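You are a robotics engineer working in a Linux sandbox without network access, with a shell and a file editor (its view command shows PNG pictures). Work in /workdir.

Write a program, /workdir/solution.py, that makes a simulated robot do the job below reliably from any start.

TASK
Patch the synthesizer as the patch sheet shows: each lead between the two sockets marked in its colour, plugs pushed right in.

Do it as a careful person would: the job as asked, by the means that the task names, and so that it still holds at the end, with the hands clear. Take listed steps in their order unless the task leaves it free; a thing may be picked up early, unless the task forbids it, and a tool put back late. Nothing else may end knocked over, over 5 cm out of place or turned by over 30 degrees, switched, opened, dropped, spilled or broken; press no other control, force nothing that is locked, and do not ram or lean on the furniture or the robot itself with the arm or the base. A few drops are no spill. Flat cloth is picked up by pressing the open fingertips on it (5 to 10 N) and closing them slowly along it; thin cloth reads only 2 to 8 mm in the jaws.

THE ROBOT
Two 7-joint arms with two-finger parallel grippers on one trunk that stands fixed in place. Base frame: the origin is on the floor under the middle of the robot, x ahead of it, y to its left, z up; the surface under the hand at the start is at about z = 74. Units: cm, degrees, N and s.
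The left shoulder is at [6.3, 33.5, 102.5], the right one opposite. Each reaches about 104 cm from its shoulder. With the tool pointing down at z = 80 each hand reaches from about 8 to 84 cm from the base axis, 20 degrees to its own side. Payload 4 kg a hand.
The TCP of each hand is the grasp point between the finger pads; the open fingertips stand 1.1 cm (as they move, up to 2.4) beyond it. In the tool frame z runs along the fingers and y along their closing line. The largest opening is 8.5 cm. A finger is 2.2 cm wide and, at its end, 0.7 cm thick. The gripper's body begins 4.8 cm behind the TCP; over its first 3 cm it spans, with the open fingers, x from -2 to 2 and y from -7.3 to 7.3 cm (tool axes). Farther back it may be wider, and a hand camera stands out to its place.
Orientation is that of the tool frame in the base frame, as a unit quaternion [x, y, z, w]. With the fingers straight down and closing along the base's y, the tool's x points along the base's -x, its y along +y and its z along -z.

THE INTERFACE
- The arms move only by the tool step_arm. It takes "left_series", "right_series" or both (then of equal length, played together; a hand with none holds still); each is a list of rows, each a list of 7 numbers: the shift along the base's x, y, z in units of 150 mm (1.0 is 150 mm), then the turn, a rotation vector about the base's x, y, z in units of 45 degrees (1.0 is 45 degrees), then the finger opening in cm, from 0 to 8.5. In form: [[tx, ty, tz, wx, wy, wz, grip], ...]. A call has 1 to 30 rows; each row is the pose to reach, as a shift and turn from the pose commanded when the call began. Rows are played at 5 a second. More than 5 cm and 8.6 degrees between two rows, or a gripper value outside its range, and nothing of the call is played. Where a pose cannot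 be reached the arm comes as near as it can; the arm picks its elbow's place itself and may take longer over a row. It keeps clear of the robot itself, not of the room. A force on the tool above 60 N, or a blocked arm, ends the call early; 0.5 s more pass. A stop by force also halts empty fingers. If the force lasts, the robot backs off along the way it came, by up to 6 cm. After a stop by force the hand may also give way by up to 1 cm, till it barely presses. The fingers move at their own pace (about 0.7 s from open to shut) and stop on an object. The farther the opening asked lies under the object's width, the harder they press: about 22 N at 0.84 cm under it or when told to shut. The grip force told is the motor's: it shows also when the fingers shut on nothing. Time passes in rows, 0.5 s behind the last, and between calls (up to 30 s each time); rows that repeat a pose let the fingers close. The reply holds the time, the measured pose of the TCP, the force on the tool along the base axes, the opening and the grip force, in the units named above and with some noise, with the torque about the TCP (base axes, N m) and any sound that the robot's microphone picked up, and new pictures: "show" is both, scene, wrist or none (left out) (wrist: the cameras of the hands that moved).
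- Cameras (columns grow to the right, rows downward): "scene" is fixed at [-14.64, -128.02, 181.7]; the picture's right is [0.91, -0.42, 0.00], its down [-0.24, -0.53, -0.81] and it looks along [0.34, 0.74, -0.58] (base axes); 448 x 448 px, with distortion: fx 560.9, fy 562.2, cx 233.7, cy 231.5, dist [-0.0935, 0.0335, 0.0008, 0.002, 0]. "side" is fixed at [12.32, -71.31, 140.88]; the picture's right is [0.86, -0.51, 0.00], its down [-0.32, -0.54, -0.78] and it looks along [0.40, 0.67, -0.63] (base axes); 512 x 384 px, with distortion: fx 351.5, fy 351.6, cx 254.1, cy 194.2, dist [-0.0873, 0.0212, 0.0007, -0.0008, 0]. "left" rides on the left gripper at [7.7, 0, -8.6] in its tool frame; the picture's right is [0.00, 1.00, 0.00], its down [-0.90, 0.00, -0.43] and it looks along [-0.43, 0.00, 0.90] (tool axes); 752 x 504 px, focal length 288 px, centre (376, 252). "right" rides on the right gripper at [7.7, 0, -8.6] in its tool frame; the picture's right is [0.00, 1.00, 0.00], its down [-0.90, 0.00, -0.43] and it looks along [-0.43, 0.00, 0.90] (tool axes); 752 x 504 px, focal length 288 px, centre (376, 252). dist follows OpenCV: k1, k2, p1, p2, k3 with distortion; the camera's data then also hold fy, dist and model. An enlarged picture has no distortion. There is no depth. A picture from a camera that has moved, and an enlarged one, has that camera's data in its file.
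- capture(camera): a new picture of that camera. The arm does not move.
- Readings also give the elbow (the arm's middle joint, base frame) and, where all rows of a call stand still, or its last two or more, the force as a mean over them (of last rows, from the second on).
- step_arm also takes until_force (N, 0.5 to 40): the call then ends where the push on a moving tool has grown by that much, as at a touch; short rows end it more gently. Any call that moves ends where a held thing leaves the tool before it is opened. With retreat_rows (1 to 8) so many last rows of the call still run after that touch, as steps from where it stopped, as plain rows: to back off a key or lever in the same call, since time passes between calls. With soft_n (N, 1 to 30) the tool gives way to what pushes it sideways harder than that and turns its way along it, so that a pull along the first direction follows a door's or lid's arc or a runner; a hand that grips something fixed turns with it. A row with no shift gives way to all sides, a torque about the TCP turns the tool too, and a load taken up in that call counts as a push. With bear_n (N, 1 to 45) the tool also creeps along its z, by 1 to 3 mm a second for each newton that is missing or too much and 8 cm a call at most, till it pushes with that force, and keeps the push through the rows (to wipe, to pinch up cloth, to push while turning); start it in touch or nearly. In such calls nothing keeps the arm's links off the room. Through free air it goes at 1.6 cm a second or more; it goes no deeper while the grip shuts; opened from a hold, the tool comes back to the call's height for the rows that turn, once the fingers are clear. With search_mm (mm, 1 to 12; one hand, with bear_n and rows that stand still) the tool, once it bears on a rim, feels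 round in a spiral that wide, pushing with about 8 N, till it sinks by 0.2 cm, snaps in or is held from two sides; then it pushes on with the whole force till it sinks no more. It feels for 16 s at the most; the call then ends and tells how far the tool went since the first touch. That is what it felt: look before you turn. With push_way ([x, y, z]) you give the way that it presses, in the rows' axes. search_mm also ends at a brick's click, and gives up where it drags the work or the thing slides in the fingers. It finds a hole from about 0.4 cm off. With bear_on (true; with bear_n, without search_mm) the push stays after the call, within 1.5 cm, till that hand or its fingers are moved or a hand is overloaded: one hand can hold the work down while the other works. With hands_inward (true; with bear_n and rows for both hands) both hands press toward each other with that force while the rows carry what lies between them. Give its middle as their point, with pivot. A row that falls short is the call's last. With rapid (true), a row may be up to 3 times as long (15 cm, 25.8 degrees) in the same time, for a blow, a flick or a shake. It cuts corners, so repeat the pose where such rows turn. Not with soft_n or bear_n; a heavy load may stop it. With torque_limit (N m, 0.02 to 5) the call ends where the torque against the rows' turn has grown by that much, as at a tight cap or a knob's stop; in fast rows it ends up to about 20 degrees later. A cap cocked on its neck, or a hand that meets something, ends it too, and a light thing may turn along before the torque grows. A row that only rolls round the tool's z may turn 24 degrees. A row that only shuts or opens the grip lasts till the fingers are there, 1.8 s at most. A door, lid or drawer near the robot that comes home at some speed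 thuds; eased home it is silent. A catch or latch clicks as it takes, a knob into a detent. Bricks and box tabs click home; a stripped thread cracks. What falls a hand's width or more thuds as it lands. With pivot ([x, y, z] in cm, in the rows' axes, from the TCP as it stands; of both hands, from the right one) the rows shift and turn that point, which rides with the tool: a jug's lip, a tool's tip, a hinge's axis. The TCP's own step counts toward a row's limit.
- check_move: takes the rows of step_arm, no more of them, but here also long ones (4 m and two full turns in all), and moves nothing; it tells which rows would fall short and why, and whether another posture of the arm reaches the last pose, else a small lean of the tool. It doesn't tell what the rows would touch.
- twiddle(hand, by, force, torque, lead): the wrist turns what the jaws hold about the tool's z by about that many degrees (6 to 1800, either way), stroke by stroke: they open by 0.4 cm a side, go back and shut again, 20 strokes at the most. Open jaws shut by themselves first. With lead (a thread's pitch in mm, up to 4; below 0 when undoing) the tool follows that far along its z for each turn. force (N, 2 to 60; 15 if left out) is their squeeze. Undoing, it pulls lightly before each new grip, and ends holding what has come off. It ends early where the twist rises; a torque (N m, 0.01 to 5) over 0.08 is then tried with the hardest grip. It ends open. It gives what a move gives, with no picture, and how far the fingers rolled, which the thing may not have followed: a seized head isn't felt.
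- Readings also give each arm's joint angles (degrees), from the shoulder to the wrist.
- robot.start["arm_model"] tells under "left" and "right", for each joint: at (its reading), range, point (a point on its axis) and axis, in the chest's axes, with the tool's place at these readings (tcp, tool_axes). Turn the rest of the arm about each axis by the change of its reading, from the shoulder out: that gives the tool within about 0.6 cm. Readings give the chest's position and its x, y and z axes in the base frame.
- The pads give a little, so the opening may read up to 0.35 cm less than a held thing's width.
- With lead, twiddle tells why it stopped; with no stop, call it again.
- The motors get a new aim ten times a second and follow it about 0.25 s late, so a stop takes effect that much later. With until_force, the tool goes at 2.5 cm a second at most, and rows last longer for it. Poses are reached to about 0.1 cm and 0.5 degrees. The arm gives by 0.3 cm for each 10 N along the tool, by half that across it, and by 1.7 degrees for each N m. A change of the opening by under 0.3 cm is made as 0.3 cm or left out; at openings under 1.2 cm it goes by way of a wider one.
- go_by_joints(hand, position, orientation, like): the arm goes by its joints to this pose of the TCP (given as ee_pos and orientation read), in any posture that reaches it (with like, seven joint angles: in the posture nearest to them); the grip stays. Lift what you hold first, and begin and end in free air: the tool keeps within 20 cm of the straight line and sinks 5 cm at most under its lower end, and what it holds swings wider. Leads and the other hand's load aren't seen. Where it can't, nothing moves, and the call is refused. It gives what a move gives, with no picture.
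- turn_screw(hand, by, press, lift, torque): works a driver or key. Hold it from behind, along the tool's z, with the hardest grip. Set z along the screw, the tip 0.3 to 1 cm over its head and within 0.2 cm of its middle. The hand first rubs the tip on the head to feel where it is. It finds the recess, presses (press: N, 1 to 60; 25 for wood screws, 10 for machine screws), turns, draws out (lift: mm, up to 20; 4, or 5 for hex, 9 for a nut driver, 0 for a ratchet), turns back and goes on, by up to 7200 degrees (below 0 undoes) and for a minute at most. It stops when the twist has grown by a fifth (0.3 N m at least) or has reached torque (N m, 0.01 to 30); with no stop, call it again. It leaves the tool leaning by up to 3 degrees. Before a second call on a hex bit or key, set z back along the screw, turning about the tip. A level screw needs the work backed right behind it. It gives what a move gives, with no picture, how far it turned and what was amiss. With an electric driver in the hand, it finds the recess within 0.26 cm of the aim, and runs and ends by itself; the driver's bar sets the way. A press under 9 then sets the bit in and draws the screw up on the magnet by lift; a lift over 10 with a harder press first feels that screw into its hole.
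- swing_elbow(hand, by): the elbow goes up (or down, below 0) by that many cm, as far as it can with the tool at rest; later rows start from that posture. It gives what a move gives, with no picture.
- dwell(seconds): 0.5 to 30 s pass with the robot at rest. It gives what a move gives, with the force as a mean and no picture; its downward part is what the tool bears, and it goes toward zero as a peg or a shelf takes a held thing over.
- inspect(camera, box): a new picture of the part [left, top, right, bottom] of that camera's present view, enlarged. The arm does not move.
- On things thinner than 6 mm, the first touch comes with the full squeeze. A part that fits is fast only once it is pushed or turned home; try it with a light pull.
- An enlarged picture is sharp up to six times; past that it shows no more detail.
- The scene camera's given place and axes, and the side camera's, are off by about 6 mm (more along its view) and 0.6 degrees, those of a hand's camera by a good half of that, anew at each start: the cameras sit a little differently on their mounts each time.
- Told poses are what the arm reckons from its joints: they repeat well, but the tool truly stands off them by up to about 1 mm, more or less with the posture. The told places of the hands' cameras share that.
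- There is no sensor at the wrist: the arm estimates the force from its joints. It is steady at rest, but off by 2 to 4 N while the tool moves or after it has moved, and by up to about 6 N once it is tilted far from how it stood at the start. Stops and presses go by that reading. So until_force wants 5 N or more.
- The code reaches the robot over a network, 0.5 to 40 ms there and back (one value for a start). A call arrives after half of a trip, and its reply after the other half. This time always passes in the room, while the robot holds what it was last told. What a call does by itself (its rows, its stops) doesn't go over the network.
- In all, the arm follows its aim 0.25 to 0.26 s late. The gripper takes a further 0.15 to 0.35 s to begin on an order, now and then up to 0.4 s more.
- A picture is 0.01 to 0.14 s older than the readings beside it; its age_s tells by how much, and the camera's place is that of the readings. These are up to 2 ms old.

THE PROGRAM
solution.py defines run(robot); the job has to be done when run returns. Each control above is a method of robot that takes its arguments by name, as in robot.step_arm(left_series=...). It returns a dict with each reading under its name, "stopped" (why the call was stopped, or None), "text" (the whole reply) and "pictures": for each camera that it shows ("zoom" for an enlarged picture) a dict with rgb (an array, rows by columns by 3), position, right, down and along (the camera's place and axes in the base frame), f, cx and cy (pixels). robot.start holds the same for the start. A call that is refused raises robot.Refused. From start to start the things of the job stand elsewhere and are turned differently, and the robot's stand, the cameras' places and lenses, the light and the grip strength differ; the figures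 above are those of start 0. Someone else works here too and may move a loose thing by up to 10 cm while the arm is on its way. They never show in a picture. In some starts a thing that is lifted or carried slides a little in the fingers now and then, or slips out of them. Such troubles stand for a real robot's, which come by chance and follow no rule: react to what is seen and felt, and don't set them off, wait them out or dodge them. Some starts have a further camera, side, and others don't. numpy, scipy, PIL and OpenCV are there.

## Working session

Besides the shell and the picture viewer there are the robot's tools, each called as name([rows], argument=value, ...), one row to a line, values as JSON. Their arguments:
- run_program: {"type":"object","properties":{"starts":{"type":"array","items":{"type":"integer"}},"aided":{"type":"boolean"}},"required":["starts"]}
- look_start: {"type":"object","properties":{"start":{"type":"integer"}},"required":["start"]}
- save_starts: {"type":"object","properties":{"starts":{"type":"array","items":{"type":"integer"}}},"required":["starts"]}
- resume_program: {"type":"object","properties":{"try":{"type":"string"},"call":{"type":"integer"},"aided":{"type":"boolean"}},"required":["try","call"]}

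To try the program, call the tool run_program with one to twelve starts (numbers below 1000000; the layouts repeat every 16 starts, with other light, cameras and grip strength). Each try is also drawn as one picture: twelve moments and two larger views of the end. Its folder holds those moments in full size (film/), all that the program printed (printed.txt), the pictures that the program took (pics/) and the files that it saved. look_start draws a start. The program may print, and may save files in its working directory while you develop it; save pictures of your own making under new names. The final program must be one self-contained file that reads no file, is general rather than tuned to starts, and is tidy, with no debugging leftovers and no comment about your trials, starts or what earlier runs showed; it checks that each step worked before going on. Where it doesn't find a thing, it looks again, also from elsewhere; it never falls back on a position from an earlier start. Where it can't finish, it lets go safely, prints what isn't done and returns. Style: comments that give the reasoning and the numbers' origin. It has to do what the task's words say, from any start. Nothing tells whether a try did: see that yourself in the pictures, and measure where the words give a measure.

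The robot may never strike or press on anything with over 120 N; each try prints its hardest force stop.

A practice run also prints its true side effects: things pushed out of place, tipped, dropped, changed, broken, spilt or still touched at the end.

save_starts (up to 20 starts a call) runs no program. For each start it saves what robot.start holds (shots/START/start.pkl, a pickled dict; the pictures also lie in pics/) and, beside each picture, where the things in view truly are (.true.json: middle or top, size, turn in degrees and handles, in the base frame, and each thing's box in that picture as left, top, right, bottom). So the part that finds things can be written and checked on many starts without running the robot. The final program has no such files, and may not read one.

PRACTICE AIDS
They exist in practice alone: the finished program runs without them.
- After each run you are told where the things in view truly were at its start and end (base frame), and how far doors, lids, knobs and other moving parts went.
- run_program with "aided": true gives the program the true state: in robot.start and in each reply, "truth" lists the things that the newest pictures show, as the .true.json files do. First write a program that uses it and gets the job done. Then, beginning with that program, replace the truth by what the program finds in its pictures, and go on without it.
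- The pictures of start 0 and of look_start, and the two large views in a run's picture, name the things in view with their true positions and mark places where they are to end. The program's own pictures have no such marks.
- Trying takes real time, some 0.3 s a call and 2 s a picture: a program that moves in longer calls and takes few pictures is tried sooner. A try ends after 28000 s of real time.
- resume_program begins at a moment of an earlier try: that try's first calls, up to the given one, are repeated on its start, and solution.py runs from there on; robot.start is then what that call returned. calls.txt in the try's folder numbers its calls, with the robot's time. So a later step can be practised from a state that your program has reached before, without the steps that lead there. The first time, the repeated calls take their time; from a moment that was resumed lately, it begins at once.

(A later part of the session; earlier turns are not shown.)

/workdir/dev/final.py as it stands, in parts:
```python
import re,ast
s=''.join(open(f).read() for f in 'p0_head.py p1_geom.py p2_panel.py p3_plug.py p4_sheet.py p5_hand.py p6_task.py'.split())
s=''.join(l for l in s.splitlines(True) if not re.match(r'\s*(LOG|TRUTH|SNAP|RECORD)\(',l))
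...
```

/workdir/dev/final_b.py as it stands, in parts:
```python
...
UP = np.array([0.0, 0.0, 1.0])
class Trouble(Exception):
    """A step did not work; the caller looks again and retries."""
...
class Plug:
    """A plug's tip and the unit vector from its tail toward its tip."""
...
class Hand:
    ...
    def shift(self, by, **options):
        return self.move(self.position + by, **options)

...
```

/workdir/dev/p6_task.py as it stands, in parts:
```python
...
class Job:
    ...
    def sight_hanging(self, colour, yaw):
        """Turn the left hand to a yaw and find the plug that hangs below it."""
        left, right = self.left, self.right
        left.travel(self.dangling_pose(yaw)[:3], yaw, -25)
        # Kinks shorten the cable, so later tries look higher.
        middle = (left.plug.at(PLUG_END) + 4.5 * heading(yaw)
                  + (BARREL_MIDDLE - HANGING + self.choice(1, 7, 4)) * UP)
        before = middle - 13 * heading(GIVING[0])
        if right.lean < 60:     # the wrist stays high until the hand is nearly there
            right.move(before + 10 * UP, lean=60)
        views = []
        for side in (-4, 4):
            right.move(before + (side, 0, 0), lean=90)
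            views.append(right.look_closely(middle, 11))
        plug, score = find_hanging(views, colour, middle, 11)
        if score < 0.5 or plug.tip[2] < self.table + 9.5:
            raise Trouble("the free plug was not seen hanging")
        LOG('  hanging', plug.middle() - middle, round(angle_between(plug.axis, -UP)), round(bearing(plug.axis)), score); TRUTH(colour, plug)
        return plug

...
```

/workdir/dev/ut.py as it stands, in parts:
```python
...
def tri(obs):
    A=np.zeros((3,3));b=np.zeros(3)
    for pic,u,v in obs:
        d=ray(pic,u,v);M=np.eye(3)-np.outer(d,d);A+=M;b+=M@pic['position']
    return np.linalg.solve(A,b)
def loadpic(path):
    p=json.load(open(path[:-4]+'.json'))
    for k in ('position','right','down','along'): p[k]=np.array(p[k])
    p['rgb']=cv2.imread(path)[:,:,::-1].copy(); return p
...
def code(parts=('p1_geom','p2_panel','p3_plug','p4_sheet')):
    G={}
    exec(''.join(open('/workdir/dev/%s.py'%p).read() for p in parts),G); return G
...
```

View /workdir/tmp/v.png

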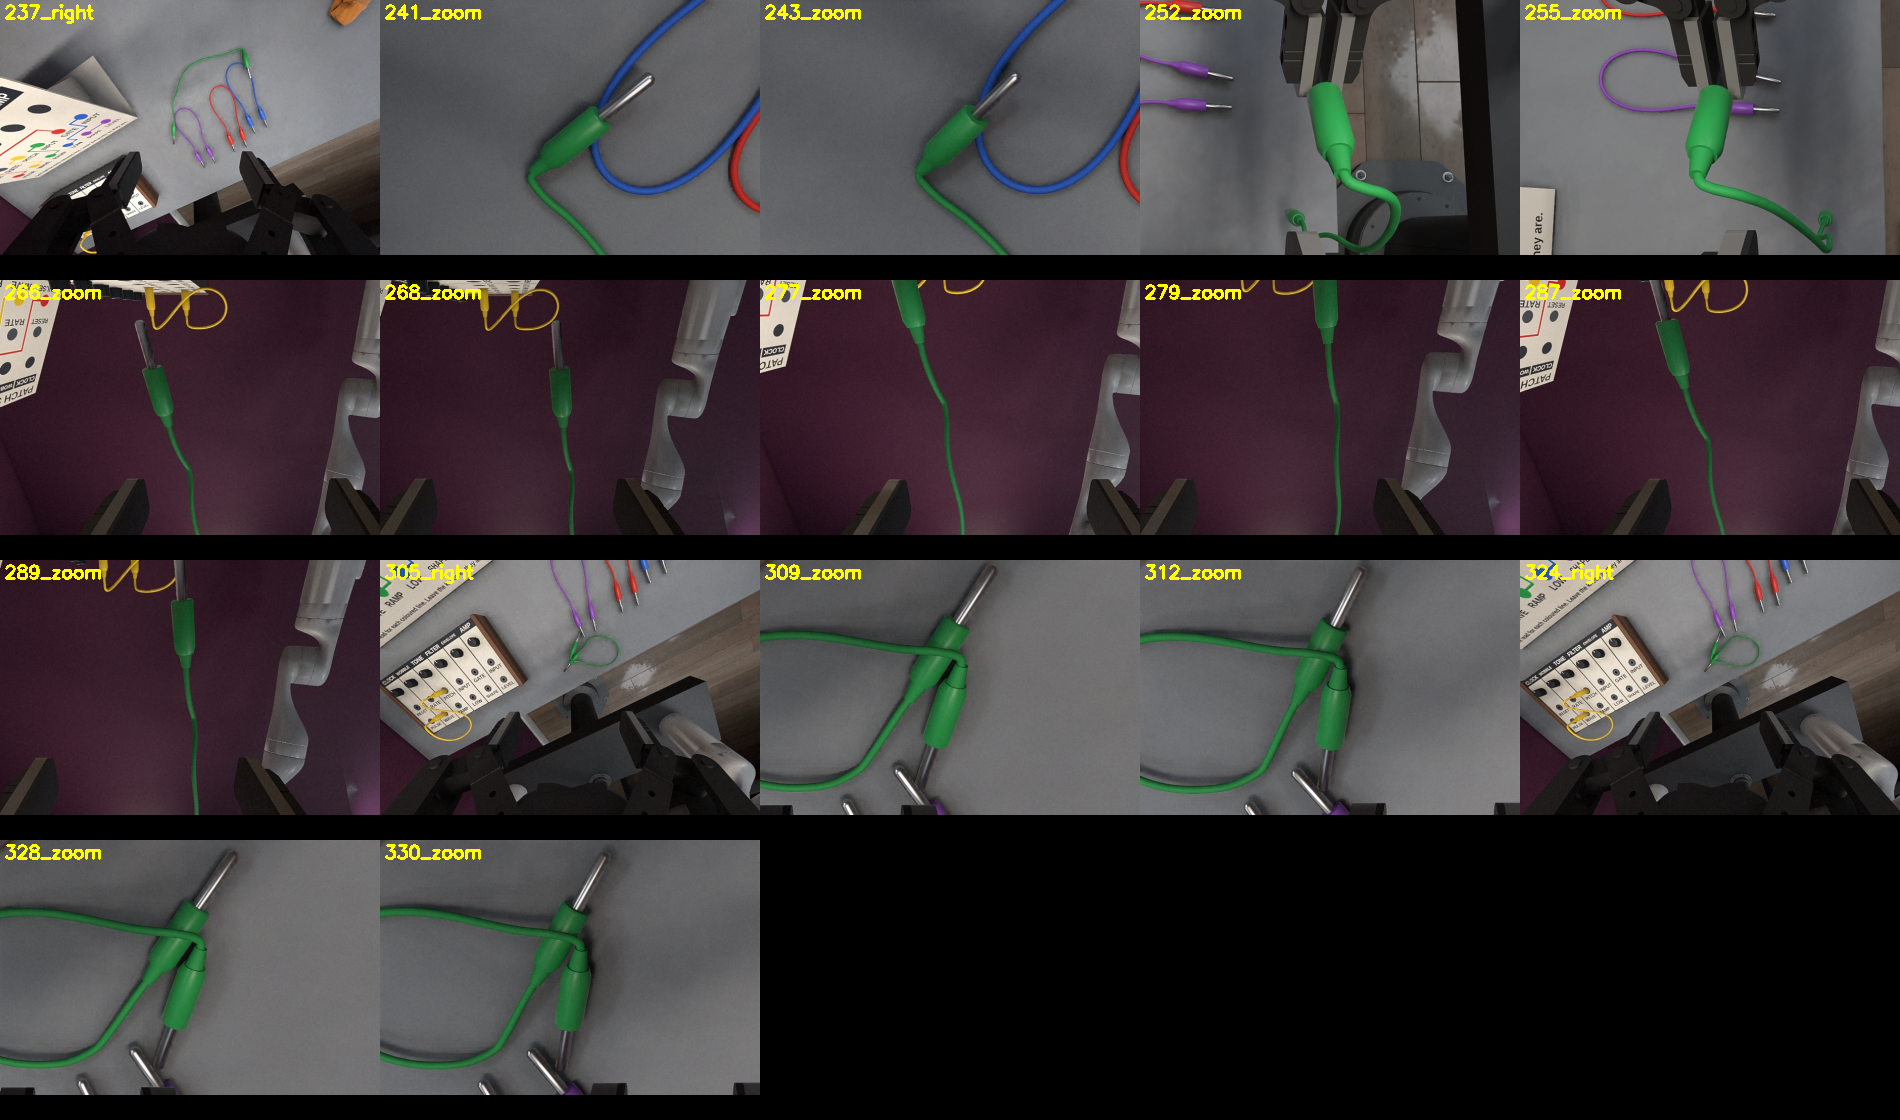

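```bash
cd /workdir/dev; grep -n "def find_hanging" -A42 p3_plug.py; grep -n -E "^ *(2[0-9][0-9]) " ../runs/054_start123/calls.txt | sed -n 1,5p | cut -c1-150; python3 - <<'E'
from ut import *
G=code()
for a,b in ((266,268),(277,279),(287,289)):
    vs=[G['View'](loadpic('../runs/054_start123/pics/%d_zoom.png'%k)) for k in (a,b)]
    mid=tri([(v.picture,v.centre[0]*0+v.rgb.shape[1]/2,v.rgb.shape[0]/2) for v in vs])
    p,s=G['find_hanging'](vs,'green',mid,11)
    print(a,'cam',vs[0].position,'mid',mid,p and (p.tip,p.axis),s)
E
grep -h hanging ../runs/053_*/log.txt | grep -v -E "PIC|step_|swing"
```

```text
228:def find_hanging(views, colour, guess, reach):
229-    """The plug that hangs within `reach` of the point `guess`, from two views,
230-    and its score. A kink in the cable may hold it askew."""
231-    rays = [[unit(pair[0].middle() - view.position)
232-             for pair in barrels(view, colour, guess, unit(np.cross(UP, guess - view.position)),
233-                                 UP, reach)] for view in views]
234-    axes = [-UP] + [unit(heading(way) - UP) for way in range(0, 360, 60)]
235-    best = (None, 0.0)
236-    for axis, (first, second) in itertools.product(axes, itertools.product(*rays)):
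237-        baseline = views[1].position - views[0].position
238-        lengths = np.linalg.lstsq(np.column_stack([first, -second]), baseline, rcond=None)[0]
239-        middle = views[0].position + lengths[0] * first
240-        miss = np.linalg.norm(views[1].position + lengths[1] * second - middle)
241-        if miss < 1.5 and np.linalg.norm(middle - guess) < reach and best[1] < 0.7:
242-            fit = fit_plug(views, colour, Plug(middle + BARREL_MIDDLE * axis, axis),
243-                           lambda plug: plug.axis[:2], gates=WIDE_GATES)
244-            best = max(best, fit, key=lambda fit: fit[1])
245-    return best
246-
247-
248-def seated(hole):
249-    """A plug that is right in."""
250-    return Plug(hole - PIN_END * UP, -UP)
251-
252-
253-def stands_in(view, colour, hole):
254-    return outline_share(view, colour, seated(hole))[0] > 0.55
255-
256-
257-def cable_share(view, colour, plug):
258-    """How much of the tail shows the colour, less how much of the pin does."""
259-    mask = colour_masks(view)[colour].astype(np.float32)
260-    side = unit(np.cross(plug.axis, plug.middle() - view.position))
261-    across = np.linspace(-0.15, 0.15, 3)
262-    tail, pin = (view.sample(mask, lattice(plug.tip, side, plug.axis, across, -np.linspace(*s, 8)))
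263-                 for s in ((6.9, 7.8), (1.4, 2.4)))
264-    return float(tail.max(1).mean() - pin.max(1).mean())
265-
200:200 508.0 s step_arm
201:201 509.7 s step_arm
202:202 509.7 s inspect
203:203 511.3 s step_arm
204:204 511.3 s inspect
266 cam [ 38.14 -30.21  82.91] mid [42.17 -8.69 90.5 ] (array([ 44.13, -12.59,  83.4 ]), array([ 0.12, -0.06, -0.99])) 0.816
277 cam [ 38.14 -30.17  88.77] mid [42.16 -8.67 96.44] (array([ 44.12, -12.38,  83.68]), array([ 0.12, -0.08, -0.99])) 0.7032316341632749
287 cam [ 37.96 -30.15  85.85] mid [42.18 -8.6  93.48] (array([ 44.15, -12.28,  83.49]), array([ 0.13, -0.04, -0.99])) 0.9553805774278216
  hanging [ 0.13  0.13 -1.61] 1 -55 0.8811188811188811
  hanging [-0.03 -2.45 -1.6 ] 2 -29 0.8508474576271187
  hanging [ 0.07  0.01 -1.56] 4 51 0.867595818815331
  hanging [ 0.1  -0.24 -1.67] 3 43 0.8591549295774648
  hanging [ 0.08  0.1  -1.66] 2 -49 0.6202090592334495
  hanging [ 0.25 -0.47 -1.59] 2 -73 0.8666666666666667
  hanging [ 0.14 -0.99 -1.07] 7 73 0.9154929577464789
  hanging [ 0.5   0.07 -1.48] 2 120 0.8996539792387543
  hanging [ 0.34 -0.57 -1.57] 3 -59 0.8745519713261649
  hanging [ 0.28 -0.37 -1.67] 2 47 0.7
  hanging [ 0.41 -0.36 -1.85] 2 33 0.8908450704225352
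  hanging [ 0.42 -0.11 -1.92] 1 -51 0.8363636363636363
  hanging [ 0.41 -0.44 -1.88] 2 8 0.8809523809523809
  hanging [ 0.44 -0.31 -1.84] 2 13 0.8673835125448028
  hanging [ 0.55 -0.11 -1.75] 3 -77 0.6915254237288135
  hanging [ 0.33 -0.26 -1.69] 3 48 0.9013157894736842
  hanging [ 1.98  1.84 -0.5 ] 54 -9 0.8482609280545859
  hanging [ 2.61 -0.1  -0.54] 54 -54 0.875
  hanging [ 0.31 -0.32 -1.62] 5 53 0.743421052631579
  hanging [ 0.32 -0.23 -1.72] 1 14 0.8851351351351351
  hanging [ 0.45 -0.04 -1.71] 1 -53 0.8344594594594594
```

```bash
cd /workdir/dev; grep -n "^class Plug" -A32 p3_plug.py; cat > e12.py <<'E'
def sub(f,a,b):
    s=open(f).read(); assert s.count(a)==1,(f,a,s.count(a)); open(f,'w').write(s.replace(a,b))
f='p6_task.py'
sub(f,'''        if score < 0.5 or plug.tip[2] < self.table + 9.5:
            raise Trouble("the free plug was not seen hanging")
''','''        # The level hand's camera must clear the table; a plug that hangs too low is raised.
        lack = self.table + 10.2 - plug.tip[2] if score > 0.5 else np.inf
        if lack > 5:
            raise Trouble("the free plug was not seen hanging")
        if lack > 0:
            left.shift(lack * UP, pace=0.3)
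            plug = Plug(plug.tip + lack * UP, plug.axis)
''')
E
python3 e12.py; python3 final.py; cp ../solution.py final_c.py; diff final_b.py final_c.py
```

```text
39:class Plug:
40-    """A plug's tip and the unit vector from its tail toward its tip."""
41-
42-    def __init__(self, tip, axis):
43-        self.tip = np.array(tip, float)
44-        self.axis = unit(axis)
45-
46-    def at(self, distance):
47-        return self.tip - distance * self.axis
48-
49-    def middle(self):
50-        return self.at(BARREL_MIDDLE)
51-
52-    def into(self, position, axes):
53-        return Plug((self.tip - position) @ axes, self.axis @ axes)
54-
55-    def out_of(self, position, axes):
56-        return Plug(position + axes @ self.tip, axes @ self.axis)
57-
58-    def turned(self, pivot, rotation):
59-        return Plug(pivot + rotation @ (self.tip - pivot), rotation @ self.axis)
60-
61-    def sideways(self):
62-        first = unit(np.cross(self.axis, np.eye(3)[np.argmin(abs(self.axis))]))
63-        return first, np.cross(self.axis, first)
64-
65-
66-def outline_gap(view, plug, pixels):
67-    """How far pixels lie outside (+) or inside (-) the plug's outline, in cm."""
68-    fan = np.linspace(0, 2 * np.pi, 32, endpoint=False)
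69-    first, second = plug.sideways()
70-    circle = np.outer(np.cos(fan), first) + np.outer(np.sin(fan), second)
71-    gaps = []
1952 lines
1454c1454,1456
<         if score < 0.5 or plug.tip[2] < self.table + 9.5:
---
>         # The level hand's camera must clear the table; a plug that hangs too low is raised.
>         lack = self.table + 10.2 - plug.tip[2] if score > 0.5 else np.inf
>         if lack > 5:
1455a1458,1460
>         if lack > 0:
>             left.shift(lack * UP, pace=0.3)
>             plug = Plug(plug.tip + lack * UP, plug.axis)
```

```bash
cd /workdir; grep -n -i -E "trial|layout|earlier run|starts|debug|TODO|open\(|\.pkl|truth" solution.py; grep -n "print(" solution.py; sed -n '/^# The panel/,/^class Plug/p' solution.py | head -230
```

```text
1855:            print("Setback:", *arguments[:1], f"{step.__name__}: {trouble}.")
1935:        print("Not done: the synthesizer and its patch sheet could not be made out.")
1950:        print(f"Not done: {what}.")
1952:        print(f"Done: {len(job.patch)} leads are patched as the sheet shows.")
```

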